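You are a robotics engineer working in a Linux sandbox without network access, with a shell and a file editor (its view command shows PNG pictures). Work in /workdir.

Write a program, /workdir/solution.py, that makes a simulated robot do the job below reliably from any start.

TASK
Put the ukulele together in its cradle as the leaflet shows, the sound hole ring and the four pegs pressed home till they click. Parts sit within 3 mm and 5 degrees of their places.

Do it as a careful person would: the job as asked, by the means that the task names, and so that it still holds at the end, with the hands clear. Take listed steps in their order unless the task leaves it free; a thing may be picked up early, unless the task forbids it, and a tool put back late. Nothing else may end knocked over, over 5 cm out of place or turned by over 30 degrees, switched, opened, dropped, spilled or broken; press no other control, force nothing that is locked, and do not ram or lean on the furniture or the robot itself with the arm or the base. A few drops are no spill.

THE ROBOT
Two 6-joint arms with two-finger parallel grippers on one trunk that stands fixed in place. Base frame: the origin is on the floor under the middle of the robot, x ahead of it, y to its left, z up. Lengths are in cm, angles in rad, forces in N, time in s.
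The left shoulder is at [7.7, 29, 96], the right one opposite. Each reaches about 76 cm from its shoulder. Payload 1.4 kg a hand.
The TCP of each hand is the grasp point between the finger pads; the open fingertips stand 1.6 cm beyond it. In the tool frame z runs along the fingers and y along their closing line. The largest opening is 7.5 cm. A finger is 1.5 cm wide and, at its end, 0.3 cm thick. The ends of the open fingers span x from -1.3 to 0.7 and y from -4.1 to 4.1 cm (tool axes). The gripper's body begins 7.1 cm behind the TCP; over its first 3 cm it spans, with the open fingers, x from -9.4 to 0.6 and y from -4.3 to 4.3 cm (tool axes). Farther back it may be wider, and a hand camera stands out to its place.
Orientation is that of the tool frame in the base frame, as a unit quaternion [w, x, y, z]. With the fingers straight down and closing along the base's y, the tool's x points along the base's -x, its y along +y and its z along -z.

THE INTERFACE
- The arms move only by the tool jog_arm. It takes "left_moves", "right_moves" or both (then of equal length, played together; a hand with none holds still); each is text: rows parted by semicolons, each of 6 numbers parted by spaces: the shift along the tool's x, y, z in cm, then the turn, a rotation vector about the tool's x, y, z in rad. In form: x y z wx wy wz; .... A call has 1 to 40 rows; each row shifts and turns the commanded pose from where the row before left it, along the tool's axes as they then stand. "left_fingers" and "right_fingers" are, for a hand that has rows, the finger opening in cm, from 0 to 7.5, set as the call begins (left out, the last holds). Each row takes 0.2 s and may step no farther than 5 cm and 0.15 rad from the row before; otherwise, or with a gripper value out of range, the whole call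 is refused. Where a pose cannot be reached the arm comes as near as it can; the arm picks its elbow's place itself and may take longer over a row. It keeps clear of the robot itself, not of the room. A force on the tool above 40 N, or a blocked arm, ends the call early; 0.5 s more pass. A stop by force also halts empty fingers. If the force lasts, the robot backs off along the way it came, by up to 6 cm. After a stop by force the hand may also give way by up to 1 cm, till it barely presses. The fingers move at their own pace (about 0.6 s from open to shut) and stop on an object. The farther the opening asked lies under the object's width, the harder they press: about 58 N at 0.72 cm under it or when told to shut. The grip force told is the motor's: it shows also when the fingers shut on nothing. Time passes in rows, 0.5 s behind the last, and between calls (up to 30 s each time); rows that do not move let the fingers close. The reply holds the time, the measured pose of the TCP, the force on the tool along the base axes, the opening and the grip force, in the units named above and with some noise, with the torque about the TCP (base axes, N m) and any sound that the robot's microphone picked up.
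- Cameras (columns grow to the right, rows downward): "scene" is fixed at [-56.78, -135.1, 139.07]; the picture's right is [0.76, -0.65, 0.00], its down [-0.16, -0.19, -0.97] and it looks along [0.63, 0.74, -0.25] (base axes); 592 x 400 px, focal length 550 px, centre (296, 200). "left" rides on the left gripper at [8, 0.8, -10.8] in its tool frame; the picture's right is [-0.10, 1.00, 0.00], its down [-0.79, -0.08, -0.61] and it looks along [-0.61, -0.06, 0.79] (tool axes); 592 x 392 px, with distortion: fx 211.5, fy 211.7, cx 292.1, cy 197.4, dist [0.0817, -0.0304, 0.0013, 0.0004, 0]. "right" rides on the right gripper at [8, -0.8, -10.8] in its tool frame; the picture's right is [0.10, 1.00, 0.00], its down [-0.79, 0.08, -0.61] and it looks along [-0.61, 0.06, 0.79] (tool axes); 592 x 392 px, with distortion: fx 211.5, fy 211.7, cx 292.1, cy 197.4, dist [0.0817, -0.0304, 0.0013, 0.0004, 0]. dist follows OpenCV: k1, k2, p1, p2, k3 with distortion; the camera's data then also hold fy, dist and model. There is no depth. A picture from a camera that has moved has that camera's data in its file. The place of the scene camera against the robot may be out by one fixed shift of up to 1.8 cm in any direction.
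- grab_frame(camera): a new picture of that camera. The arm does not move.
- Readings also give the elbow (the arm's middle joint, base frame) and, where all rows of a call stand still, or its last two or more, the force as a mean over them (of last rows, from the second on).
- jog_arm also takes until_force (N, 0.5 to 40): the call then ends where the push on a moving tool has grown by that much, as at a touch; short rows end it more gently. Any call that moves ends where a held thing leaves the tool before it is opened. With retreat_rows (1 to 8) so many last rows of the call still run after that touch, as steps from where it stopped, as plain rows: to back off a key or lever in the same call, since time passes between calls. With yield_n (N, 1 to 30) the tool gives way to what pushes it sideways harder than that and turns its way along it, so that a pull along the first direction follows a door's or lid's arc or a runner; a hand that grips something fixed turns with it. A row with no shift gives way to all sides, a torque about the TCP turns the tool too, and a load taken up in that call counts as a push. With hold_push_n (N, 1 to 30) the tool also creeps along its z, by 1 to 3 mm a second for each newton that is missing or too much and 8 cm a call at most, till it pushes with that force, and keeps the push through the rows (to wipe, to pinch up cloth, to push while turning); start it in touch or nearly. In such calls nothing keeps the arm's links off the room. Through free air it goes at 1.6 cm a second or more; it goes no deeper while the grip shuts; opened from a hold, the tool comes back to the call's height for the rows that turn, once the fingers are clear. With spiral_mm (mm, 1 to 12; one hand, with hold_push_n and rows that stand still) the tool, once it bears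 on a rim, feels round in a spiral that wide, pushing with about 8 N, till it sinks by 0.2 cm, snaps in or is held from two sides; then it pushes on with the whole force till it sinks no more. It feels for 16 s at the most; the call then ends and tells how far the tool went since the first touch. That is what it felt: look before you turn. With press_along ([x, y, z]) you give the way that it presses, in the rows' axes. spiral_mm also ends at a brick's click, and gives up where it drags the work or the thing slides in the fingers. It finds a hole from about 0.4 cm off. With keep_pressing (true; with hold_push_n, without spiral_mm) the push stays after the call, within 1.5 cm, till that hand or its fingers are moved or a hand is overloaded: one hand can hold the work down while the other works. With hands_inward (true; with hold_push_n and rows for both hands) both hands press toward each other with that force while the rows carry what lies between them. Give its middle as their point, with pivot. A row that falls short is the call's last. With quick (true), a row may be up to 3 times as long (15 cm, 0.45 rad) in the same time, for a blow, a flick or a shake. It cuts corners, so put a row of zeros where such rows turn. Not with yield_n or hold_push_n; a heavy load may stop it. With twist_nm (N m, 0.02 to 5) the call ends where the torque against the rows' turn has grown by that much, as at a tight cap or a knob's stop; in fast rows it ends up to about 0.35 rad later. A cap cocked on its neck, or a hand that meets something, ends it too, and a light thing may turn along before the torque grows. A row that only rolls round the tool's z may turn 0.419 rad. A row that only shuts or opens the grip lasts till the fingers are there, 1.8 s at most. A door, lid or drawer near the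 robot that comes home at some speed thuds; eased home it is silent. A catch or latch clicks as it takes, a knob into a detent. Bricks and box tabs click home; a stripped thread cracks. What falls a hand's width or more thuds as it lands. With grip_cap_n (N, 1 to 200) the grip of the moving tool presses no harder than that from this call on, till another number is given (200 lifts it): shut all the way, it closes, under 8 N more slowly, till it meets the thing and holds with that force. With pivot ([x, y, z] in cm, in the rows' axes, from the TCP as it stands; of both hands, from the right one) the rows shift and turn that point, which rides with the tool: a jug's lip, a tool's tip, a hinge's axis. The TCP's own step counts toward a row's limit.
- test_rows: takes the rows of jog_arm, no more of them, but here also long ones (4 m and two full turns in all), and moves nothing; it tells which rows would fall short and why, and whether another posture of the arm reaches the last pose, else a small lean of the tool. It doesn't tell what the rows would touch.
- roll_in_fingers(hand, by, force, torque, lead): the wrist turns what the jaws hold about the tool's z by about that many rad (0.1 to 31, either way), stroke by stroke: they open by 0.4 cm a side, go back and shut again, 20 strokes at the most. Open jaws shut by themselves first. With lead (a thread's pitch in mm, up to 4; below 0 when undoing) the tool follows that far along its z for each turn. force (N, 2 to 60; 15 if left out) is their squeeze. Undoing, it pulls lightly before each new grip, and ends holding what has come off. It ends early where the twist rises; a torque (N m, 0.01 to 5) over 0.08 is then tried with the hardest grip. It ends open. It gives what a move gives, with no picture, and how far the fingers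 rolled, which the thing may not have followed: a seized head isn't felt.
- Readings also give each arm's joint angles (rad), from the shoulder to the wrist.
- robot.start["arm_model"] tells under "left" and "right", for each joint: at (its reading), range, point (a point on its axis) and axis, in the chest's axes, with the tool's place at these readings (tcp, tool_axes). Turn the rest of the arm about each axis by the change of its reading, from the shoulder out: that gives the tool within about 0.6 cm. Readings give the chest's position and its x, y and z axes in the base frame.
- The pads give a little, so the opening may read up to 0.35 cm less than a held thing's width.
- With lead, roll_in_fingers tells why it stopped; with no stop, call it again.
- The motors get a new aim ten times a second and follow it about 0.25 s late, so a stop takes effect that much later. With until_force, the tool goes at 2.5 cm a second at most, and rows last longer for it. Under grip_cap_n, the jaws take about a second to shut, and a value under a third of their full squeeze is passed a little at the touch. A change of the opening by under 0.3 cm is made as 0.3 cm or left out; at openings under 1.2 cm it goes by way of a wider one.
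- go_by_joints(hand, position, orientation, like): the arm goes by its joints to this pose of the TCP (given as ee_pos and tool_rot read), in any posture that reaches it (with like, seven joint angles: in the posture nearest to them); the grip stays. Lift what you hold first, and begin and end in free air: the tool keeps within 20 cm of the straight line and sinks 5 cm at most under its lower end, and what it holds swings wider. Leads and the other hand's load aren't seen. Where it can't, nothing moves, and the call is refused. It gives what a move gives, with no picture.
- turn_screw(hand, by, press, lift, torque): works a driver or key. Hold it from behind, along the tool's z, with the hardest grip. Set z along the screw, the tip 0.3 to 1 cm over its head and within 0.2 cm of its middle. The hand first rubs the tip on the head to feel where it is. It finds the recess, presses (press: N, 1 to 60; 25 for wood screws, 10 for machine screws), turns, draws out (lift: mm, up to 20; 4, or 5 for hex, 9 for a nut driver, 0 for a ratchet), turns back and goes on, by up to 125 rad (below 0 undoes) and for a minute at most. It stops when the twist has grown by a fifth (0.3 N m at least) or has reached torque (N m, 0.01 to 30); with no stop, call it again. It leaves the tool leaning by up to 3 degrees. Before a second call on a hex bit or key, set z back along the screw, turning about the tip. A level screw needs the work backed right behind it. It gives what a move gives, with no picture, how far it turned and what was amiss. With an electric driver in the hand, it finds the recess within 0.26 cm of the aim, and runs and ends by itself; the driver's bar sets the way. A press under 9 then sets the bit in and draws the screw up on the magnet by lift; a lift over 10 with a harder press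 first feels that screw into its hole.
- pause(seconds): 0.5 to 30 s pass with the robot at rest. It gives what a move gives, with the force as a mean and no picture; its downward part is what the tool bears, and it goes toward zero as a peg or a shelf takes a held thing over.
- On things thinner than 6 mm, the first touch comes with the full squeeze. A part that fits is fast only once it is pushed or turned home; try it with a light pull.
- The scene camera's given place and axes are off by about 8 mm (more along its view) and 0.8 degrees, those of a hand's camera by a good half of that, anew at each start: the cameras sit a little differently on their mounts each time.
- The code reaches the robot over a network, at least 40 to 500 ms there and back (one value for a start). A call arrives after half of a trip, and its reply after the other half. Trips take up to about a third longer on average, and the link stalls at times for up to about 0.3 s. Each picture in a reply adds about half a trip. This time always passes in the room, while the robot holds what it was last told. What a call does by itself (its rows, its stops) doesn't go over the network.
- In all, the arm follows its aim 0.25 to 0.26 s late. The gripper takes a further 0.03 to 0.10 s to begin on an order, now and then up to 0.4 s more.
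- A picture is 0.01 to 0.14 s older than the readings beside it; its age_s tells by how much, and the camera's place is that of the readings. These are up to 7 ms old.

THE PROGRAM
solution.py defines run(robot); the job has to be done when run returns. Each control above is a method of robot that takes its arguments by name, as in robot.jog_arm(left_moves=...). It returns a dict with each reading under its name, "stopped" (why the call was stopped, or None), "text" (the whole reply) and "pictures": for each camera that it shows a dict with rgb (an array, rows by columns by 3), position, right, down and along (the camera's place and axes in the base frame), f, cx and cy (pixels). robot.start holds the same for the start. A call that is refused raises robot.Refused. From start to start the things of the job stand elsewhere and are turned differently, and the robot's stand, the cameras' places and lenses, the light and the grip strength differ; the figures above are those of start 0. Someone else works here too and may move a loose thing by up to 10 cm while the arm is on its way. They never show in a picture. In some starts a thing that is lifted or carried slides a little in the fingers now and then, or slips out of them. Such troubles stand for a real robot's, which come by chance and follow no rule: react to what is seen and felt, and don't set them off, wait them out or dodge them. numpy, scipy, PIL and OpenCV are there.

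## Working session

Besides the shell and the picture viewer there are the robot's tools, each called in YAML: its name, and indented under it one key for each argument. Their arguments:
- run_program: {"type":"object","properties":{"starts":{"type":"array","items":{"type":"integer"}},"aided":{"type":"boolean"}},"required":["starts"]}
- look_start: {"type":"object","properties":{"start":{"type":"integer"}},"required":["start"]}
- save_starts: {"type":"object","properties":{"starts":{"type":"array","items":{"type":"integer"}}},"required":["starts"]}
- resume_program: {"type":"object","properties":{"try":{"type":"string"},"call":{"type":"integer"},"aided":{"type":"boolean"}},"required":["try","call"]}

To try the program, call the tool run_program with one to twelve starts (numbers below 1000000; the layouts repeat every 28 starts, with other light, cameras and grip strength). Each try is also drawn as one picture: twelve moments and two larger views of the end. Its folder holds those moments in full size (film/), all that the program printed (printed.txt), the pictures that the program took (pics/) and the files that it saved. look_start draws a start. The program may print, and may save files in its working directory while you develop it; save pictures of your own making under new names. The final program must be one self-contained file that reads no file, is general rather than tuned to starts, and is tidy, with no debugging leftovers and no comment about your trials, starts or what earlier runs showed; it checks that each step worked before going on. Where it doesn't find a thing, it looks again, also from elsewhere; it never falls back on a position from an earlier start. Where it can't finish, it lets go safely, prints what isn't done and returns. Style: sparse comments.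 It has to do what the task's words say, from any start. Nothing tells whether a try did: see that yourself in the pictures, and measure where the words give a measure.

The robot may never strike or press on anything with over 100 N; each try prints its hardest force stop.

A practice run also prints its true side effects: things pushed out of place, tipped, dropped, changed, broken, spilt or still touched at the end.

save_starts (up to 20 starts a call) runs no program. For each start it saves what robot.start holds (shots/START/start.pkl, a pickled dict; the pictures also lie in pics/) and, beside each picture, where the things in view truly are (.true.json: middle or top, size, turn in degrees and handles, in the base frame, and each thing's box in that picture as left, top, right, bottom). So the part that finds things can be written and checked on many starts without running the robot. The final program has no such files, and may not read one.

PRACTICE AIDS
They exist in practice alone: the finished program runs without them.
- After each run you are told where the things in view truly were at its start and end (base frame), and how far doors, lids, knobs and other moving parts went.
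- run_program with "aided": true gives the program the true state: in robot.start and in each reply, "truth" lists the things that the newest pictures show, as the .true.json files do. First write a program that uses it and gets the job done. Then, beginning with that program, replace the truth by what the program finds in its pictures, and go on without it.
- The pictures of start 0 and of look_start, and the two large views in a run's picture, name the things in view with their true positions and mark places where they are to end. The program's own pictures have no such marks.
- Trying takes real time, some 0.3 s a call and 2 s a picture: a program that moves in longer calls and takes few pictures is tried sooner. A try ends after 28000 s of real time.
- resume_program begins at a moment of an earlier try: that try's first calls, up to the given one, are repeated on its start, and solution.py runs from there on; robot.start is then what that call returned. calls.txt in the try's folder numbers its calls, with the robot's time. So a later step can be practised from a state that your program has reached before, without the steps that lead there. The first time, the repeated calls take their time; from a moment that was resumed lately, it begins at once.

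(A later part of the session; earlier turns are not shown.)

```bash
cd /workdir/dev; cat src/e_find.py src/g_space.py run_a.py rep.py
```

```text
# ---------------------------------------------------------------- finding

def rays_of(view, stride):
    height, width = view.rgb.shape[:2]
    pixels = np.stack(np.meshgrid(np.arange(0, width, stride), np.arange(0, height, stride)), -1).astype(float)
    camera = np.array([[view.f[0], 0, view.centre[0]], [0, view.f[1], view.centre[1]], [0, 0, 1]])
    return cv2.undistortPoints(pixels.reshape(-1, 1, 2), camera, np.array(view.dist, float)).reshape(pixels.shape)


def sampled(view, image, points):
    """The image's values where points in the camera's axes show; zero outside."""
    u = points[..., :2] / np.maximum(points[..., 2:], .1)
    return cv2.remap(image.astype(np.float32), view.pixels(u).astype(np.float32), None, cv2.INTER_LINEAR)


def align_by_colour(view, hand, seed):
    """Brings a view that is far off near enough for the edges to take over."""
    cost, u = view.cost[:, ::8, ::8], rays_of(view, 8).reshape(-1, 2)
    rays = np.c_[u, np.ones(len(u))].astype(np.float32)
    chosen = np.isinf(view.cast(hand, u)[0]) & (unit(rays) @ (view.T @ view.mount)[2, :3] < -.3) & (cost.min(0) < 8).ravel()
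    material, rays = cost.argmin(0).ravel()[chosen], rays[chosen]
    on_felt = np.select([material == FELT, np.isin(material, (WOOD, DARK))], [1, -.05], -.4)
    on_body = np.select([material == FELT, material == WOOD], [-1, .6], 0)
    random, cov = np.random.default_rng(seed), view.cov
    for blur in np.geomspace(2, .3, 12):
        guesses = random.multivariate_normal(np.zeros(6), cov, 500)
        cameras = np.array([view.T @ step(guess) @ view.mount for guess in guesses], np.float32)
        way = np.moveaxis(cameras[:, :3, :3] @ rays.T, 1, 0)
        origin = cameras[:, :3, 3].T[..., None]
        (x, y), top = (origin[:2] + way[:2] * (z - origin[2]) / np.minimum(way[2], -.01) for z in (0, TOP))
        board = np.minimum(16 - abs(x + 6.5), 40 - abs(y + 14))
        body = np.max([r - np.hypot(p[0], p[1] - middle) for p in ((x, y), top) for middle, r in ((4.6, 7.5), (-6.3, 5.8))], 0)
        score = np.clip(board / blur, -1, 1) @ on_felt + np.clip(body / blur, -1, 1) @ on_body
        best = guesses[np.argsort(-score)[:30]]
        view.T, cov = view.T @ step(best.mean(0)), np.cov(best.T) + .15 * cov


def agreement(result, things):
    count = sum(result[t][1] for t in things)
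    return sum(result[t][0] * result[t][1] for t in things) / max(count, 1e-6), count


def unexplained(view, things, thin):
    """For each material, how much each pixel speaks for something of it that is not among the things.

    Thin parts are told by their contrast with the surroundings, which holds in the hand's shadow too.
    """
    u = rays_of(view, 2)
    _, owner, material, _ = view.cast(things, u.reshape(-1, 2))
    full = lambda image: cv2.resize(image.reshape(u.shape[:2]).astype(np.uint8), view.rgb.shape[1::-1], interpolation=cv2.INTER_NEAREST)
    grown = lambda mask, size: cv2.dilate(full(mask), np.ones((size, size), np.uint8)) > 0
    if thin:
        light = np.uint8(np.log(cv2.GaussianBlur(view.rgb.sum(2), (0, 0), .5) + 18) * 38)
        contrast = (light.astype(np.float32) - cv2.medianBlur(light, 19)) / 38
        bare = ~grown(~np.array([t.name in ('board', 'table', 'body') for t in things] + [False])[owner], 4)
        return {BONE: np.clip(10 * contrast - .5, -2, 4) * bare, BLACK: np.clip(-7 * contrast - .5, -2, 4) * bare}
    known = np.full(view.rgb.shape[:2], 6, np.float32)
    for m in np.unique(material):
        known = np.where(grown(material == m, 3), np.minimum(known, view.cost[m]), known)
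    return np.clip(known - view.cost, -3, 4) * ~full(np.isin(material, (HAND, ROOM))).astype(bool)


def template(shape, turn):
    """Points and materials of a lying part's upper faces, and points round it."""
    corners = shape.edges[:, 0] @ turn.T
    low, high = corners.min(0), corners.max(0)
    grid = np.stack(np.meshgrid(*[np.arange(low[k] - 1.25, high[k] + 1.3, .1) for k in (0, 1)]), -1)
    rays = np.c_[grid.reshape(-1, 2), np.full(grid[..., 0].size, -300.)]
    depth, face = shape.cast(300 * turn[2], rays @ turn)
    inside = np.isfinite(depth)
    away = cv2.distanceTransform((~inside).reshape(grid.shape[:2]).astype(np.uint8), cv2.DIST_L2, 3).ravel()
    random = np.random.default_rng(0)
    top, around = (random.choice(np.flatnonzero(m), n) for m, n in ((inside, 110), ((away > 7) & (away < 11), 50)))
    materials = shape.materials[face[top]]
    return (np.c_[rays[top, :2], 300 * (1 - depth[top]) - low[2]], materials,
            np.c_[rays[around, :2], np.full(50, (high[2] - low[2]) / 2)], np.bincount(materials).argmax(), -low[2])


def kept_out(points, table):
    x, y = np.moveaxis((points - table[:2, 3]) @ table[:2, :2], -1, 0)
    return (x > 17.5) | np.any([(x0 < x) & (x < x1) & (y0 < y) & (y < y1) for x0, x1, y0, y1, _ in KEEP_OUT], 0)


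def candidates(view, evidence, shape, turn, floor, allowed, count):
    """The likeliest poses of a part that lies at some height, turned any way about the vertical."""
    cell, pad = .2, 160
    top, materials, around, main, rise = template(shape, turn)
    plan = np.stack(np.meshgrid(np.arange(-34, 32, cell), np.arange(-64, 42, cell), indexing='ij'), -1)
    to_camera, maps = inv(view.T @ view.mount), {}
    keys = [(m, z, 1) for m, z in zip(materials, np.round(2 * top[:, 2] - .4) / 2)] + [(main, z, -1) for z in around[:, 2]]
    for m, z, sign in set(keys):
        seen = sampled(view, evidence[m], apply(to_camera, np.dstack([plan, np.full(plan.shape[:2], floor + z)])))
        maps[m, z, sign] = np.pad(seen / len(top) if sign > 0 else -.7 * np.maximum(seen, 0) / len(around), pad)
    size = norm(shape.high - shape.low)
    yaws, stride = np.arange(0, 360, 3 if size > 15 else 10) * DEG, 2 if size > 5 else 1
    score = np.zeros((len(yaws), *plan[::stride, ::stride].shape[:2]), np.float32)
    for total, yaw in zip(score, yaws):
        for key, (i, j) in zip(keys, np.round(np.r_[top, around] @ rot(yaw * Z)[:2].T / cell).astype(int) + pad):
            total += maps[key][i:i + plan.shape[0]:stride, j:j + plan.shape[1]:stride]
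    score *= allowed(plan[::stride, ::stride])
    for _ in range(count):
        k, i, j = np.unravel_index(score.argmax(), score.shape)
        if score[k, i, j] < .3:
            return
        yield pose((*plan[stride * i, stride * j], floor + rise), rot(yaws[k] * Z) @ turn)
        score[np.cos(yaws - yaws[k]) > 0, max(i - 5, 0):i + 6, max(j - 5, 0):j + 6] = 0


def presence(view, things, part):
    """About 1 if the picture has the colours of the part and 0 if those behind it; and the share of it in view."""
    corners = apply(view.frame(part), part.shape.edges[:, 0])
    u = np.clip(corners[:, :2] / np.maximum(corners[:, 2:], 1), -1.8, 1.8)
    grid = np.stack(np.meshgrid(*np.linspace(u.min(0) - .035, u.max(0) + .035, 80).T), -1)
    u, inside = grid.reshape(-1, 2), view.within(grid, 1).ravel()
    front, covered, _, colour = view.cast([part], u)
    back, _, material, behind = view.cast([t for t in things if t is not part], u)
    shown, seen = inside & (front < back + .05) & (covered == 0), view.colours(grid).reshape(-1, 3).clip(0)
    around = inside & (covered < 0) & ~np.isin(material, (HAND, ROOM, DARK))
    if shown.sum() < 5 or around.sum() < 20:
        return 0., 0.
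    gain = np.median((seen[around] + 5) / (behind[around] + 5), 0)
    gain = np.sqrt(gain * gain.mean())
    wanted, found = (np.log((c + 25) / (behind[shown] + 25)) for c in (colour[shown], seen[shown] / gain))
    return (wanted * found).sum() / ((wanted ** 2).sum() + .01), shown.sum() / (covered == 0).sum()
# ---------------------------------------------------------------- room to move

CELL, CORNER, GRID = .1, np.array([-45, -80]), (800, 1350)
MARGINS, TRUNK = (.1, .2, .4, .8), (16, 24)
# The leaflet, and the leads that lie on either side of the board: x, y and height.
KEEP_OUT = ((15.5, 19, -34, 9, 4), (19, 30, -34, 9, 25), (-1.2, 30, 29.7, 55, .4), (-1.2, 30, -80, -57.6, .4))


def cells(points):
    i, j = np.moveaxis(((points[..., :2] - CORNER) / CELL).astype(int), -1, 0)
    return np.clip(i, 0, GRID[0] - 1), np.clip(j, 0, GRID[1] - 1)


def stamp(heights, shape, T):
    corners = apply(T, shape.points)
    (i0, i1), (j0, j1) = cells(np.array([corners.min(0) - .3, corners.max(0) + .5]))
    plan = np.stack(np.meshgrid(np.arange(i0, i1), np.arange(j0, j1), indexing='ij'), -1)
    eye = corners.mean(0) + 300 * Z
    rays = np.c_[(plan.reshape(-1, 2) + .5) * CELL + CORNER - eye[:2], np.full(plan.size // 2, -300.)]
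    depth = shape.cast(apply(inv(T), eye), rays @ T[:3, :3])[0].reshape(plan.shape[:2])
    heights[i0:i1, j0:j1] = np.maximum(heights[i0:i1, j0:j1], eye[2] - 300 * depth)


def fill(heights, outline, z):
    cv2.fillConvexPoly(heights, np.int32((outline - CORNER) / CELL)[:, ::-1].copy(), float(z))


def fixed_heights():
    heights = np.full(GRID, TABLE_Z, np.float32)
    fill(heights, rectangle(-22.5, 9.5, -54, 26), 0)
    for name, shape in [*FIXTURES.items(), ('body', SHAPES['body'])]:
        if name not in ('table', 'board'):
            stamp(heights, shape, np.eye(4))
    return heights


def hand_points():
    """Points on the fingertips and on the rest of the hand; the fourth number is the side that they open to."""
    def finger(levels):
        for z, side in itertools.product(levels, (-1, 1)):
            back, thick = (np.interp(z, (-5.5, -1.13, 1.49), values) for values in ((-6.25, -2.84, -.58), (2.56, .73, .26)))
            yield from ((x, side * y, z, side) for x in np.linspace(back, .62, 3 if z > -2 else 4) for y in (0, thick))

    carriers = [(x, side * 3.3, z, side) for x in (-9, -6, -3, .9) for z in (-6, -9) for side in (-1, 1)]
    palm = [(x, y, z, 0) for x in (-9.4, -4, .9) for y in (-4.7, -1.6, 1.6, 4.7) for z in (-7, -10)]
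    camera = [(x, y, z, 0) for x, z in ((4, -11), (7, -10), (9, -9.8), (10.4, -11.4), (10, -13)) for y in (-2, 0, 2)]
    return np.array(list(finger((1.49, .9, .1)))), np.array([*finger((-1.13, -2.5, -4, -5.5)), *carriers, *palm, *camera])


FIXED_HEIGHTS = fixed_heights()
TIPS, HULL = hand_points()


class Space:
    """The heights of all that is in the way, widened by several margins."""

    def __init__(self, placed, table):
        self.heights = FIXED_HEIGHTS.copy()
        for *sides, z in KEEP_OUT:
            fill(self.heights, apply(table, level(rectangle(*sides), 0))[:, :2], z)
        for shape, T in placed:
            stamp(self.heights, shape, T)
        widened = lambda r: cv2.dilate(self.heights, np.ones((2 * round(r / CELL) + 1,) * 2, np.uint8))
        self.fine = [widened(r) - .04 for r in MARGINS]
        self.coarse = [widened(3 * r) + 1.5 * r for r in MARGINS]

    @staticmethod
    def clear(maps, points):
        """How many of the margins each set of points keeps."""
        where = cells(points)
        return sum((points[..., 2] > m[where]).all(-1) for m in maps)

    def room(self, arm, T, opening, load=np.zeros((0, 3))):
        place = lambda p: p @ np.swapaxes(T[:, :3, :3], 1, 2) + T[:, None, :3, 3]
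        opened = lambda p: place(p[:, :3] + np.multiply.outer(opening * np.ones(len(T)) / 2, np.outer(p[:, 3], Y)))
        wrist = place(-TOOL[None])
        ahead = unit((wrist - shoulder(arm.side) - arm.errors[:3]) * (1, 1, 0))
        ahead = unit(np.cross(np.cross(T[:, None, :3, 2], ahead), T[:, None, :3, 2]))
        motors = [wrist + reach * ahead + 4 * d for reach in (0, 6) for d in (-Z, X, -X, Y, -Y)]
        hull = np.concatenate([opened(HULL), *motors], 1)
        at_trunk = (abs(hull[..., :2] - arm.errors[:2]) < TRUNK).all(-1).any(-1)
        return np.minimum(self.clear(self.fine, np.concatenate([opened(TIPS), place(load)], 1)), self.clear(self.coarse, hull)) * ~at_trunk


# ---------------------------------------------------------------- planning

GAP, HOVER = .6, 5.5
FINGERTIPS, TIP = np.array([(0, 0, 1.2)]), np.array([.6, 0, 1.49])
# Fixtures by which a hand can hold the board: the fingertips' place, the width, a cost.
HANDLES = dict(left=[((x, 20.5, .25), 1.6, cost) for x, cost in ((-4.6, .1), (-3.5, 0), (-2.4, .1), (2.8, .3), (4, .3))] + [((-18, 19.5, .2), 1., .8)],
               right=[((x, -27, z), 2.09, .2 * abs(x)) for x in (-1.5, 0, 1.5) for z in (1.8, 2.6)] + [((-16.5, -33, 1.), 2.04, 0)])
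CRAMPED = np.array([np.inf, 2.2, 1, .3, 0])
Route = collections.namedtuple('Route', 'cost arm grasp target')


def opening_for(width, gap=GAP):
    return np.minimum(width + 2 * gap, 7.5)


def strain(arm, poses, checks=()):
    """Cost of holding each of many stacks of tool poses; infinite out of reach or in collision."""
    slack = np.min([leeway(arm.joints(T)) for T in poses], 0)
    cost = np.where(slack > .02, 14 * np.maximum(.35 - slack, 0) ** 2, np.inf)
    for space, T, opening in checks:
        able = np.isfinite(cost)
        cost[able] += CRAMPED[space.room(arm, T[able], np.broadcast_to(opening, cost.shape)[able])] / len(checks)
    return cost


def strain_lying(arm, grasps, chosen, T, space=None):
    """Cost of the chosen grasps on a part that lies at T (one pose or many)."""
    tool = T[..., None, :, :] @ grasps.T[chosen]
    checks = [(space, backed(tool, d), opening_for(grasps.width[chosen])) for d in ((0, 1.2) if space else ())]
    return strain(arm, [tool, backed(tool, HOVER), moved(tool, 2.5 * Z)], checks)


def strain_seated(arm, seat, space):
    """For each grasp, the least cost of fitting the part with it, and the part's turn in the seat for that."""
    grasps, turns = GRASPS[seat.kind], np.array(SYMMETRIES.get(seat.kind, [np.eye(4)]))
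    tool = (seat.T @ turns)[:, None] @ grasps.T
    ends = [moved(tool, -d * seat.way) for d in (seat.short, seat.entry + 1)]
    opening = opening_for(grasps.width, .35)
    cost = strain(arm, [tool, ends[1], backed(ends[0], 3)], [(space, T, opening) for T in ends])
    cost[:, ~grasps.final] = np.inf
    return cost.min(0), turns[cost.argmin(0)]


def free_spots(part, space):
    """Poses in which the part can be put down on the board, and what it costs that they are cramped."""
    turn = RESTING[part.name][0]
    points = (part.shape.points - part.middle) @ turn.T
    height = -points[:, 2].min()
    spots = np.array([pose((x, y, height), rot(a * DEG * Z) @ turn) @ pose(-part.middle)
                      for x in np.arange(-19, -8, 2) for y in np.arange(-40, 23, 3) for a in range(0, 360, 30)])
    points = part.shape.points[::1 + len(points) // 150] @ np.swapaxes(spots[:, :3, :3], 1, 2) + spots[:, None, :3, 3]
    on_board = (abs(points[..., :2] - (-13.75, -14)) < (7.75, 39)).all((1, 2))
    room = space.clear(space.coarse, points + 1.25 * Z) * (space.clear(space.fine, points + .1 * Z) == 4) * on_board
    return spots[room > 0], CRAMPED[room[room > 0]] / 2


def plan(arms, part, seat, space, later=None):
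    """The best next move of a part: into its seat, or to a spot on the board from which that is easier.

    With `later`, the arms as they will stand to the board when the part is fitted, it is always to a spot.
    """
    grasps = GRASPS[part.name]
    upright = np.flatnonzero(grasps.up @ part.T[2, :3] > .6)
    take, fit, routes = {}, {}, [Route(np.inf, None, None, None)]
    for arm, fitter in zip(arms, later or arms):
        tried = sum(1.2 * (norm(grasps.T - grasps.T[k]).sum(1) < 1.2) for other, k in part.tried if other is arm)
        take[arm] = np.full(len(grasps.T), np.inf)
        take[arm][upright] = (grasps.cost + tried)[upright] + strain_lying(arm, grasps, upright, part.T, space)
        cost, turns = strain_seated(fitter, seat, space)
        k = (take[arm] + cost).argmin()
        routes += [] if later else [Route(take[arm][k] + cost[k], arm, k, (seat, turns[k]))]
        fit[fitter] = cost + grasps.cost + np.where(grasps.up[:, 2] > .6, 0, np.inf)
    best = min(routes, key=lambda route: route.cost)
    if best.cost < 3.5 or np.isfinite(best.cost) and seat.holds(part):
        return best

    def leg(costs, spots, space=None):
        table = np.full((len(spots), len(arms), len(grasps.T)), np.inf)
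        for k, (arm, cost) in enumerate(costs.items()):
            chosen = np.argsort(cost)[:60]
            table[:, k, chosen] = cost[chosen] + strain_lying(arm, grasps, chosen, spots, space)
        return table.reshape(len(spots), len(arms) * len(grasps.T))

    spots, extra = free_spots(part, space)
    extra = extra + 2.5 + .004 * norm(part.place - spots[:, :3, :3] @ part.middle - spots[:, :3, 3])
    first = np.argsort(extra + leg(take, spots).min(1) + leg(fit, spots).min(1).clip(0, 20))[:80]
    put, total = leg(take, spots[first], space), extra[first] + leg(fit, spots[first], space).min(1).clip(0, 20)
    for spot, costs, rest in zip(spots[first], put, total):
        k, grasp = divmod(costs.argmin(), len(grasps.T))
        routes.append(Route(costs.min() + rest, arms[k], grasp, spot))
    return min(routes, key=lambda route: route.cost)


def plan_haul(arm, shift, space):
    """The pose and the width of the best hold on the board for sliding it along x."""
    options = [(pose(place - R @ TIP, R), width, cost) for place, width, cost in HANDLES[arm.name]
               for R in (leaning(0, lean * DEG) for lean in range(10, 50, 5))]
    poses, widths, costs = map(np.array, zip(*options))
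    costs = costs - 6 * poses[:, 2, 2] + strain(arm, [backed(moved(poses, d * X), b) for d in (0, shift) for b in (0, 3)],
                                                [(space, backed(poses, d), opening_for(widths)) for d in (0, 1.2)])
    return costs.min(), poses[costs.argmin()], widths[costs.argmin()]
_run=run; _Job=Job
def run(robot):
    import traceback,pickle,os,time
    global checkpoint,Job
    class Count:
        n=0; start=robot.start; Refused=robot.Refused; pics=0; k=0
        def __getattr__(s,k):
            def f(**a):
                Count.n+=1; Count.pics+=k=='grab_frame'; r=getattr(robot,k)(**a)
                if r.get('truth'): TRUTH['now']=r['truth']['things'] if isinstance(r['truth'],dict) else r['truth']
                return r
            return f
    t0=time.time(); cfg=eval(open('/workdir/dev/cfg.txt').read()); cfg={**cfg.get('all',{}),**cfg.get(int(os.getcwd().split('start')[-1]),{})}
    TRUTH['also']=cfg.get('also',('body',))
    class Stop(Exception): pass
    global log
    log0=log
    def log(*a):
        log0(*a); Count.tr=getattr(Count,'tr',0)+(a[0]=='TROUBLE')
        if Count.tr>cfg.get('troubles',99) and a[0]=='TROUBLE': raise Stop
    def checkpoint(job):
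        Count.k+=1; P=job.parts+[job.body]
        pickle.dump(dict(n=Count.n,k=Count.k,table=job.table.T,hauls=job.hauls,clicked=[s.clicked for s in job.seats],arms=[{a:v for a,v in vars(x).items() if a not in('robot','held')} for x in job.arms],
            parts=[dict({a:v for a,v in vars(p).items() if a not in('shape','seat','riders','tried')},seat=p.seat and job.seats.index(p.seat),riders=[job.parts.index(r) for r in p.riders]) for p in P]),open('ck%d.pkl'%Count.k,'wb'))
        done=sum(bool(s.part) for s in job.seats)
        log('CHECKPOINT',Count.k,'done',done,'call',Count.n,'pics',Count.pics,'t',int(time.time()-t0))
        pickle.dump(DUMPS,open('dumps.pkl','wb'))
        if done>=cfg.get('stop',99) or Count.k>=cfg.get('stopk',99): raise Stop
    if cfg.get('ck'):
        d=pickle.load(open(cfg['ck'],'rb')); Count.n=d['n']; Count.k=d['k']-2; Arm.__init__=lambda s,r,n:vars(s).update(d['arms'][n=='right'],robot=r,held=None)
        def Job(r):
            job=_Job(r); job.table.T=d['table']; job.hauls=d['hauls']; job.located=set(job.arms)
            for s,c in zip(job.seats,d['clicked']): s.clicked=c
            for p,v in zip(job.parts+[job.body],d['parts']):
                vars(p).update(v,seat=None if v['seat'] is None else job.seats[v['seat']],riders=[job.parts[r] for r in v['riders']])
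                if p.seat: p.seat.part=p
            exec(cfg.get('code',''),globals(),locals())
            return job
    try: _run(Count())
    except Stop: pass
    except Exception: print(traceback.format_exc()[-500:])
    pickle.dump(DUMPS,open('dumps.pkl','wb'))
"""offline replay of one picture of a run"""
import pickle,glob,json,os,sys,numpy as np,cv2,build,viz
from PIL import Image
S=build.module()
class R:
    def __init__(s,run):
        s.d='/workdir/runs/'+run; s.D=pickle.load(open(s.d+'/dumps.pkl','rb'))
        s.pics=sorted([f for f in glob.glob(s.d+'/pics/*.png') if not os.path.basename(f).startswith('000')],key=lambda f:int(os.path.basename(f).split('_')[0]))
    def index(s,snap): return max(i for i,d in enumerate(s.D) if d['snap']==snap)
    def load(s,snap):
        i=s.index(snap); d=s.D[i]; f=s.pics[i]; p=json.load(open(f[:-4]+'.json')); p=dict(p.get('camera',p)) if isinstance(p.get('camera'),dict) else p
        p['rgb']=np.array(Image.open(f).convert('RGB'))
        if 'cx' not in p: print(p.keys())
        v=S.View(p,d['T'],d['mount']); v.cov=d['cov']; v.opening=d['opening']
        job=S.Job.__new__(S.Job); S.Arm.__init__=lambda a,r,n:vars(a).update(name=n,held=None,opening=d['opening'],mismatches=0); S.Job.__init__(job,None)
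        job.table.T=d['table']; arm=job.arms[d['arm']=='right']
        for q,(T,cov,found,riding,flat,seat) in zip(job.parts+[job.body],d['parts']):
            q.T,q.cov,q.found,q.riding,q.flat=T,cov,found,riding,flat
            if seat is not None:
                q.seat=job.seats[seat]; q.seat.part=q
                if seat: q.seat.carrier.riders.append(q)
            if riding and norm3(q)<15 and (arm.held is None): arm.held=q
        job.picture=lambda a:v; arm.learn=lambda *a:None; S.Arm.T=property(lambda a:v.T)
        S.snap=lambda *a:None
        return job,arm,v,d
def norm3(q): return np.linalg.norm(q.T[:3,3])
```

```bash
cd /workdir; grep -l spiral runs/*/calls.txt | head; grep -l hold_push runs/*/calls.txt | head; grep -l spiral dev/*.py | head; ls runs | tail -20; head -c 600 runs/036_start1/calls.txt; cat dev/build.py dev/ed.py dev/s.sh; cat dev/*.md 2>/dev/null | head -50
```

```text
027_start1
028_start1
029_start1
030_start1
031_start1
032_start1
033_start1
034_start0
034_start1
034_start12
034_start14
035_start1
035_start12
035_start13
035_start14
036_start1
036_start12
036_start13
036_start14
m.jpg
1 2.6 s jog_arm
2 5.8 s jog_arm
3 5.8 s grab_frame
4 9.8 s jog_arm
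5 13.0 s jog_arm
6 13.0 s grab_frame
7 17.7 s jog_arm
8 17.8 s grab_frame
9 22.6 s jog_arm
10 27.2 s jog_arm
11 27.3 s grab_frame
12 57.9 s jog_arm
13 57.9 s grab_frame
14 64.0 s jog_arm
15 68.8 s jog_arm
16 70.0 s jog_arm
17 70.1 s grab_frame
18 71.5 s jog_arm
19 72.4 s jog_arm
20 73.4 s jog_arm
21 74.4 s jog_arm
22 75.4 s jog_arm
23 76.4 s jog_arm
24 77.3 s jog_arm
25 78.3 s jog_arm
26 79.3 s jog_arm
27 80.3 s jog_arm
28 81.5 s jog_arm
29 82.5 s jog_arm
30 88.1 s jog_arm
31 88.2 s grab_frame
32 89.5 s jog_arm
33 90.5 s jog_arimport re,glob,sys,types
def source(upto=None,strip=True):
    fs=[f for f in sorted(glob.glob('/workdir/dev/src/*.py')) if upto is None or f.split('/')[-1][0]<=upto]
    s='\n\n'.join(open(f).read() for f in fs)
    return re.sub(r'\bv\((-?[\d.]+)\)',r'\1',s) if strip else s
def module(upto=None):
    m=types.ModuleType('S'); s=source(upto); open('/workdir/dev/_all.py','w').write(s); exec(compile(s,'/workdir/dev/_all.py','exec'),m.__dict__); return m
if __name__=='__main__':
    s=source()
    if '--final' in sys.argv: sys.argv.remove('--final'); s=re.sub(r'\n{4,}','\n\n\n',''.join(l for l in s.splitlines(True) if '#DEV' not in l)).rstrip()+'\n'
    if len(sys.argv)>1: s+='\n\n'+'\n'.join(open(f).read() for f in sys.argv[1:])
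    open('/workdir/solution.py','w').write(s); compile(s,'s','exec')
def sub(f,a,b,n=1):
    s=open('/workdir/dev/src/'+f).read(); assert s.count(a)>=1,(f,a); open('/workdir/dev/src/'+f,'w').write(s.replace(a,b) if n==0 else s.replace(a,b,n))
def between(f,a,b,new):
    s=open('/workdir/dev/src/'+f).read(); i=s.index(a); j=s.index(b,i) if b else len(s); open('/workdir/dev/src/'+f,'w').write(s[:i]+new+s[j:])
#!/bin/bash
# s.sh run-glob [pattern] : short summary
for d in /workdir/runs/$1; do echo == $d; cat $d/printed.txt | tail -3; sed 's/  */ /g; s/\[ /[/g; s/, /,/g' $d/log.txt | grep "${2:-^TROUBLE\|^ROUTE\|^RELEASED\|^PRESSED\|^PEG\|^ASKEW\|^HAULED\|^INSPECT\|^ !}" | cut -c1-${3:-170}; done
```

```bash
cd /workdir/dev; for s in 1 12 13 14; do echo == $s; ./s.sh 036_start$s '^TROUBLE\|^PEG\|^CHECKPOINT\|^insert' 110; done
```

```text
== 1
== /workdir/runs/036_start1
CHECKPOINT 1 done 0 call 13 pics 5 t 79
CHECKPOINT 2 done 0 call 77 pics 9 t 165
CHECKPOINT 3 done 0 call 80 pics 10 t 173
insert neck 0 3.86 [-0.09 0.04 -3.86 -0.09 0.04 -3.86] T[52.0,-13.5,82.7] y-92.0 t1 T[52.0,-13.5,82.7] y-92.0 
insert neck 1 -0.31 [0.17 0.23 0.30 0.16 0.23 0.31] T[52.0,-13.5,78.6] y-92.0 t0 T[52.0,-13.5,78.6] y-92.0 t0
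CHECKPOINT 4 done 1 call 157 pics 19 t 259
insert fretboard 0 0.82 [-0.10 -0.09 -0.83 -0.11 -0.09 -0.81] T[52.3,-6.7,81.6] y-91.0 t1 T[52.0,-13.5,78.7] y
insert fretboard 1 0.39 [-0.18 -0.02 -0.41 -0.15 -0.02 -0.38] T[52.4,-6.8,81.3] y-92.0 t0 T[52.1,-13.5,78.7] y
insert fretboard 2 0.36 [0.04 0.05 -0.33 0.09 0.05 -0.39] T[52.2,-6.9,81.3] y-92.0 t0 T[52.1,-13.5,78.7] y-92.
insert fretboard 3 0.31 [-0.29 0.07 -0.33 -0.26 0.07 -0.30] T[52.6,-6.9,81.3] y-92.0 t0 T[52.1,-13.5,78.7] y-9
insert fretboard 4 0.25 [-0.02 -0.16 -0.31 -0.06 -0.16 -0.20] T[52.4,-6.8,81.3] y-92.0 t0 T[52.0,-13.5,78.7] y
insert fretboard 5 0.31 [-0.05 -0.10 -0.32 -0.09 -0.10 -0.30] T[52.4,-6.8,81.3] y-91.0 t0 T[52.0,-13.5,78.7] y
TROUBLE fill the fretboard does not go in
insert fretboard 0 0.42 [-0.04 -0.07 -0.46 -0.11 -0.07 -0.39] T[52.3,-6.7,81.4] y-91.0 t1 T[52.1,-13.5,78.7] y
insert fretboard 1 0.28 [-0.04 -0.00 -0.31 -0.05 -0.00 -0.26] T[52.3,-6.7,81.3] y-92.0 t1 T[52.1,-13.5,78.7] y
insert fretboard 2 -0.20 [0.01 -0.05 0.19 0.01 -0.05 0.20] T[52.2,-6.6,80.8] y-91.0 t0 T[52.1,-13.5,78.7] y-91
CHECKPOINT 5 done 2 call 359 pics 35 t 444
insert nut 0 0.06 [-0.01 -0.18 -0.07 -0.01 -0.18 -0.06] T[51.8,-17.3,81.1] y88.0 t2 T[52.0,-13.5,78.4] y-92.0 
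CHECKPOINT 6 done 3 call 437 pics 46 t 537
insert ring 0 0.45 [-0.06 0.07 -0.45] T[52.8,9.2,80.8] y119.0 t0 T[52.1,-13.5,78.7] y-92.0 t0
insert ring 0 0.21 [-0.01 -0.02 -0.21] T[52.7,9.3,80.5] y117.0 t1 T[52.1,-13.5,78.7] y-92.0 t0
CHECKPOINT 7 done 4 call 553 pics 60 t 685
insert bridge 0 -0.05 [0.05 0.03 0.04 0.05 0.04 0.05] T[53.0,17.9,81.0] y-92.0 t1 T[52.1,-13.5,78.7] y-92.0 t0
CHECKPOINT 8 done 5 call 593 pics 66 t 729
insert saddle 0 0.43 [-0.02 -0.00 -0.43 -0.02 0.00 -0.42] T[53.0,17.5,81.8] y-91.0 t1 T[52.1,-13.5,78.7] y-92.
insert saddle 1 0.44 [-0.11 0.06 -0.45 -0.11 0.06 -0.43] T[53.1,17.4,81.8] y-91.0 t0 T[52.1,-13.5,78.7] y-92.0
insert saddle 2 0.28 [-0.00 -0.01 -0.29 -0.00 -0.03 -0.28] T[53.0,17.5,81.8] y-92.0 t1 T[52.1,-13.5,78.7] y-92
insert saddle 3 0.32 [-0.02 -0.02 -0.32 -0.02 -0.01 -0.32] T[53.0,17.5,81.8] y-91.0 t1 T[52.1,-13.5,78.7] y-92
insert saddle 4 0.50 [-0.20 -0.07 -0.52 -0.20 -0.07 -0.49] T[53.1,17.6,81.9] y-91.0 t1 T[52.1,-13.5,78.7] y-92
insert saddle 5 0.48 [-0.19 0.13 -0.49 -0.19 0.14 -0.46] T[53.1,17.3,81.8] y-91.0 t1 T[52.1,-13.5,78.7] y-92.0
TROUBLE fill the saddle does not go in
insert saddle 0 0.56 [-0.05 -0.03 -0.55 -0.05 -0.02 -0.57] T[53.1,17.5,81.9] y89.0 t1 T[52.1,-13.5,78.7] y-92.
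insert saddle 1 0.54 [0.13 0.03 -0.56 0.13 0.05 -0.52] T[52.9,17.5,81.8] y89.0 t2 T[52.1,-13.5,78.7] y-92.0 t0
insert saddle 2 0.14 [-0.05 0.03 -0.13 -0.05 0.00 -0.16] T[53.1,17.5,81.5] y89.0 t1 T[52.1,-13.5,78.7] y-92.0 
CHECKPOINT 9 done 6 call 810 pics 82 t 991
PEG False T[48.4,-20.3,79.7] y-90.0 t87 T[52.7,-13.4,78.7] y-90.0 t0
TROUBLE fill the right arm was stopped: stopped in row 2 (right hand): the arm was blocked; the commanded pose
TROUBLE fill the left arm was stopped: out of reach
TROUBLE fill the peg lies otherwise than planned
== 12
== /workdir/runs/036_start12
CHECKPOINT 1 done 0 call 13 pics 5 t 80
CHECKPOINT 2 done 0 call 65 pics 9 t 155
CHECKPOINT 3 done 0 call 101 pics 14 t 190
insert neck 0 -0.29 [0.02 0.16 0.29 0.02 0.16 0.29] T[52.5,-24.0,78.6] y-92.0 t0 T[52.5,-24.0,78.6] y-92.0 t0
CHECKPOINT 4 done 1 call 160 pics 21 t 264
insert fretboard 0 0.24 [0.03 -0.01 -0.25 0.03 -0.01 -0.23] T[52.7,-17.3,81.3] y-92.0 t0 T[52.5,-24.0,78.7] y-
insert fretboard 1 0.13 [-0.11 -0.03 -0.14 -0.11 -0.03 -0.12] T[52.8,-17.3,81.2] y-92.0 t1 T[52.5,-24.0,78.5] 
CHECKPOINT 5 done 2 call 221 pics 27 t 321
insert nut 0 0.20 [0.01 -0.12 -0.20 0.01 -0.13 -0.20] T[52.2,-27.7,81.2] y-92.0 t2 T[52.5,-23.9,78.7] y-92.0 t
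CHECKPOINT 6 done 3 call 303 pics 38 t 404
insert ring 0 0.27 [0.02 0.05 -0.27] T[53.4,-1.3,80.7] y-61.0 t1 T[52.5,-23.9,78.7] y-92.0 t0
CHECKPOINT 7 done 4 call 383 pics 45 t 498
insert bridge 0 0.51 [-0.07 0.06 -0.49 -0.07 0.05 -0.54] T[53.7,7.2,81.6] y-92.0 t2 T[52.6,-23.9,78.7] y-92.0 
insert bridge 1 0.58 [-0.07 0.10 -0.58 -0.07 0.09 -0.58] T[53.7,7.2,81.7] y-92.0 t2 T[52.6,-24.0,78.7] y-92.0 
insert bridge 2 0.01 [-0.04 0.06 -0.00 -0.04 0.06 -0.01] T[53.7,7.4,81.1] y-92.0 t2 T[52.6,-24.0,78.7] y-92.0 
CHECKPOINT 8 done 5 call 458 pics 52 t 580
insert saddle 0 0.30 [-0.02 0.12 -0.29 -0.02 0.12 -0.32] T[53.6,6.8,81.9] y-93.0 t1 T[52.6,-24.0,78.7] y-92.0 
insert saddle 1 0.25 [0.09 -0.13 -0.25 0.09 -0.11 -0.25] T[53.5,7.0,81.8] y-93.0 t1 T[52.6,-24.0,78.7] y-92.0 
CHECKPOINT 9 done 6 call 521 pics 58 t 653
PEG True T[51.2,-30.8,79.5] y-90.0 t90 T[52.9,-23.9,78.6] y-91.0 t0
CHECKPOINT 10 done 7 call 605 pics 65 t 797
TROUBLE fill the right arm was stopped: stopped in row 2 (right hand): the arm was blocked; the commanded pose
TROUBLE fill the left arm was stopped: out of reach
TROUBLE fill the left arm was stopped: stopped in row 2 (left hand): the arm was blocked (hand on something ou
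PEG True T[51.2,-30.7,79.3] y-90.0 t90 T[52.9,-23.9,78.5] y-90.0 t1
CHECKPOINT 11 done 8 call 804 pics 78 t 1131
TROUBLE fill the right arm was stopped: stopped in row 2 (right hand): the arm was blocked; the commanded pose
TROUBLE fill the left arm was stopped: out of reach
== 13
== /workdir/runs/036_start13
CHECKPOINT 1 done 0 call 54 pics 22 t 178
CHECKPOINT 2 done 0 call 54 pics 22 t 178
CHECKPOINT 3 done 0 call 54 pics 22 t 178
insert neck 0 3.96 [-0.02 -0.09 -3.95 -0.01 -0.09 -3.97] T[48.3,-3.0,82.3] y-89.0 t2 T[48.3,-3.0,82.3] y-89.0 
insert neck 1 3.89 [0.02 0.09 -3.90 0.01 0.09 -3.89] T[48.0,-3.2,82.4] y-90.0 t1 T[48.0,-3.2,82.4] y-90.0 t1
insert neck 2 3.97 [-0.10 0.08 -3.98 -0.10 0.08 -3.97] T[48.3,-3.2,82.6] y-89.0 t1 T[48.3,-3.2,82.6] y-89.0 t1
insert neck 3 3.99 [0.21 -0.07 -3.99 0.21 -0.07 -3.99] T[48.0,-3.0,82.5] y-89.0 t1 T[48.0,-3.0,82.5] y-89.0 t1
insert neck 4 4.05 [-0.08 -0.23 -4.04 -0.09 -0.23 -4.05] T[48.2,-2.9,82.5] y-90.0 t2 T[48.2,-2.9,82.5] y-90.0 
insert neck 5 -0.17 [0.17 0.03 0.18 0.17 0.03 0.17] T[48.1,-3.2,78.6] y-89.0 t1 T[48.1,-3.2,78.6] y-89.0 t1
CHECKPOINT 4 done 1 call 200 pics 39 t 349
insert fretboard 0 0.03 [-0.03 0.08 -0.02 0.02 0.08 -0.03] T[48.0,3.6,80.9] y-90.0 t0 T[48.1,-3.3,78.7] y-89.0
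CHECKPOINT 5 done 2 call 241 pics 45 t 392
insert nut 0 0.37 [-0.02 -0.04 -0.36 -0.02 -0.03 -0.38] T[48.0,-7.1,81.2] y-90.0 t2 T[48.1,-3.2,78.7] y-89.0 t
insert nut 1 0.43 [-0.13 0.14 -0.42 -0.13 0.14 -0.43] T[48.0,-7.2,81.3] y-90.0 t2 T[48.1,-3.2,78.7] y-89.0 t0
insert nut 2 0.45 [-0.12 -0.02 -0.45 -0.12 -0.02 -0.45] T[48.1,-7.0,81.3] y-90.0 t2 T[48.1,-3.2,78.7] y-90.0 t
insert nut 3 0.25 [-0.10 0.19 -0.24 -0.10 0.19 -0.25] T[48.1,-7.3,81.1] y-90.0 t2 T[48.1,-3.2,78.7] y-90.0 t1
insert nut 0 0.09 [0.03 -0.13 -0.09 0.03 -0.13 -0.10] T[47.9,-6.9,81.1] y-90.0 t2 T[48.2,-3.1,78.7] y-90.0 t0
insert nut 0 0.05 [-0.07 -0.20 -0.03 -0.07 -0.21 -0.06] T[47.8,-7.1,80.9] y-91.0 t10 T[47.8,-3.2,78.6] y-91.0 
CHECKPOINT 6 done 3 call 467 pics 66 t 697
insert ring 0 0.41 [-0.07 -0.06 -0.41] T[48.0,19.5,80.8] y20.0 t1 T[47.8,-3.2,78.7] y-91.0 t0
CHECKPOINT 7 done 4 call 531 pics 73 t 782
insert bridge 0 -0.04 [-0.00 0.02 0.05 -0.00 0.02 0.03] T[47.9,28.2,81.1] y-89.0 t3 T[47.8,-3.2,78.7] y-91.0 t
CHECKPOINT 8 done 5 call 576 pics 79 t 849
insert saddle 0 0.16 [-0.10 0.00 -0.17 -0.10 0.01 -0.15] T[48.0,27.7,81.6] y90.0 t1 T[47.8,-3.2,78.7] y-91.0 t
CHECKPOINT 9 done 6 call 623 pics 85 t 909
insert peg 0 4.61 [4.61 -0.25 0.00] T[42.6,-9.6,79.6] y-90.0 t88 T[48.5,-3.2,78.7] y-88.0 t0
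insert peg 1 4.65 [4.65 0.09 0.26] T[42.6,-10.1,79.4] y-88.0 t87 T[48.5,-3.2,78.7] y-88.0 t0
insert peg 2 4.90 [4.90 0.22 0.47] T[42.3,-10.2,79.1] y-88.0 t87 T[48.5,-3.2,78.7] y-88.0 t0
insert peg 3 4.74 [4.75 0.23 0.45] T[42.5,-10.3,79.2] y-88.0 t87 T[48.5,-3.2,78.7] y-88.0 t0
insert peg 4 4.61 [4.61 0.04 0.42] T[42.7,-10.0,79.1] y-88.0 t88 T[48.5,-3.2,78.7] y-88.0 t0
insert peg 5 4.81 [4.81 -0.04 0.33] T[42.4,-10.0,79.3] y-88.0 t87 T[48.5,-3.2,78.7] y-88.0 t0
TROUBLE fill the peg does not go in
insert peg 0 4.70 [4.70 0.33 0.18] T[42.7,-10.3,79.3] y-88.0 t89 T[48.5,-3.2,78.7] y-88.0 t0
insert peg 1 4.72 [4.72 0.14 0.18] T[42.7,-10.1,79.2] y-88.0 t89 T[48.5,-3.2,78.7] y-88.0 t0
PEG True T[47.1,-10.0,79.4] y-89.0 t90 T[48.6,-3.2,78.6] y-88.0 t0
CHECKPOINT 10 done 7 call 860 pics 114 t 1207
PEG True T[47.2,-10.1,79.5] y-88.0 t90 T[48.6,-3.2,78.6] y-88.0 t0
CHECKPOINT 11 done 8 call 943 pics 121 t 1351
PEG False T[51.7,-12.3,79.8] y89.0 t84 T[47.5,-3.3,78.7] y-92.0 t0
PEG False T[51.4,-12.4,80.0] y88.0 t86 T[47.4,-3.3,78.8] y-92.0 t1
PEG False T[51.5,-12.4,80.0] y88.0 t86 T[47.3,-3.3,78.8] y-92.0 t0
PEG True T[45.4,-14.3,79.6] y-92.0 t90 T[47.4,-3.3,78.7] y-92.0 t0
CHECKPOINT 12 done 9 call 1133 pics 135 t 1761
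PEG False T[51.3,-16.7,80.0] y88.0 t85 T[47.4,-3.4,78.8] y-92.0 t0
PEG False T[51.2,-16.7,80.0] y88.0 t86 T[47.3,-3.4,78.8] y-92.0 t0
TROUBLE fill the right arm was stopped: stopped in row 2 (right hand): the arm was blocked; the commanded pose
TROUBLE fill the left arm was stopped: out of reach
TROUBLE fill there is no free way for the left hand
TROUBLE fill there is no free way for the left hand
== 14
== /workdir/runs/036_start14
CHECKPOINT 1 done 0 call 17 pics 7 t 93
CHECKPOINT 2 done 0 call 131 pics 16 t 250
CHECKPOINT 3 done 0 call 131 pics 16 t 250
insert neck 0 -0.31 [0.09 0.12 0.31 0.09 0.12 0.31] T[52.3,-8.9,78.7] y-93.0 t0 T[52.3,-8.9,78.7] y-93.0 t0
CHECKPOINT 4 done 1 call 185 pics 23 t 304
insert fretboard 0 0.14 [0.02 0.08 -0.12 0.02 0.08 -0.16] T[52.6,-2.3,81.3] y-93.0 t1 T[52.3,-9.0,78.7] y-93.0
CHECKPOINT 5 done 2 call 230 pics 29 t 350
TROUBLE fill a pose is out of reach of the left arm
insert nut 0 0.36 [0.00 -0.17 -0.36 0.00 -0.17 -0.36] T[52.1,-12.7,81.3] y87.0 t1 T[52.4,-8.9,78.7] y-93.0 t1
insert nut 1 0.63 [-0.05 -0.17 -0.64 -0.05 -0.17 -0.62] T[52.2,-12.6,81.6] y87.0 t1 T[52.4,-8.9,78.7] y-93.0 t
insert nut 2 0.37 [0.08 -0.25 -0.37 0.08 -0.25 -0.36] T[52.0,-12.6,81.3] y87.0 t1 T[52.4,-8.9,78.7] y-93.0 t1
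insert nut 3 0.34 [0.01 -0.24 -0.34 0.01 -0.22 -0.34] T[52.0,-12.6,81.3] y87.0 t1 T[52.4,-8.8,78.7] y-93.0 t0
insert nut 4 0.41 [-0.02 -0.35 -0.41 -0.02 -0.35 -0.41] T[52.0,-12.4,81.5] y87.0 t2 T[52.4,-8.9,78.5] y-93.0 t
insert nut 5 0.19 [0.01 -0.20 -0.19 0.01 -0.20 -0.18] T[52.0,-12.7,81.3] y87.0 t2 T[52.4,-8.9,78.7] y-93.0 t1
CHECKPOINT 6 done 3 call 454 pics 45 t 616
insert ring 0 0.72 [-0.02 -0.03 -0.72] T[53.6,13.9,81.0] y-62.0 t1 T[52.4,-8.9,78.7] y-93.0 t0
insert ring 1 0.63 [-0.02 -0.01 -0.63] T[53.6,13.8,80.9] y-62.0 t1 T[52.4,-8.9,78.7] y-93.0 t0
insert ring 2 0.54 [-0.10 -0.02 -0.54] T[53.5,13.7,80.7] y-63.0 t1 T[52.5,-8.9,78.7] y-93.0 t0
CHECKPOINT 7 done 4 call 563 pics 53 t 752
insert bridge 0 -0.01 [-0.02 0.02 0.01 -0.02 0.01 0.01] T[54.0,22.4,81.1] y-93.0 t2 T[52.5,-8.9,78.7] y-93.0 t
CHECKPOINT 8 done 5 call 601 pics 59 t 796
insert saddle 0 -0.02 [0.02 0.04 0.01 0.02 0.04 0.02] T[54.0,22.0,81.5] y87.0 t0 T[52.5,-8.9,78.7] y-93.0 t0
CHECKPOINT 9 done 6 call 642 pics 65 t 842
PEG True T[51.0,-15.7,79.6] y-91.0 t89 T[52.8,-8.9,78.6] y-91.0 t0
CHECKPOINT 10 done 7 call 718 pics 72 t 978
PEG True T[51.1,-15.7,79.2] y-91.0 t90 T[52.9,-8.9,78.4] y-91.0 t1
CHECKPOINT 11 done 8 call 804 pics 79 t 1099
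PEG False T[49.6,-15.5,79.6] y-94.0 t90 T[51.7,-8.8,78.7] y-94.0 t0
TROUBLE fill the right arm was stopped: stopped in row 2 (right hand): the arm was blocked (hand on something 
TROUBLE fill the left arm was stopped: out of reach
TROUBLE fill a pose is out of reach of the left arm
TROUBLE fill row 1 steps farther than a row can; nothing moved
```

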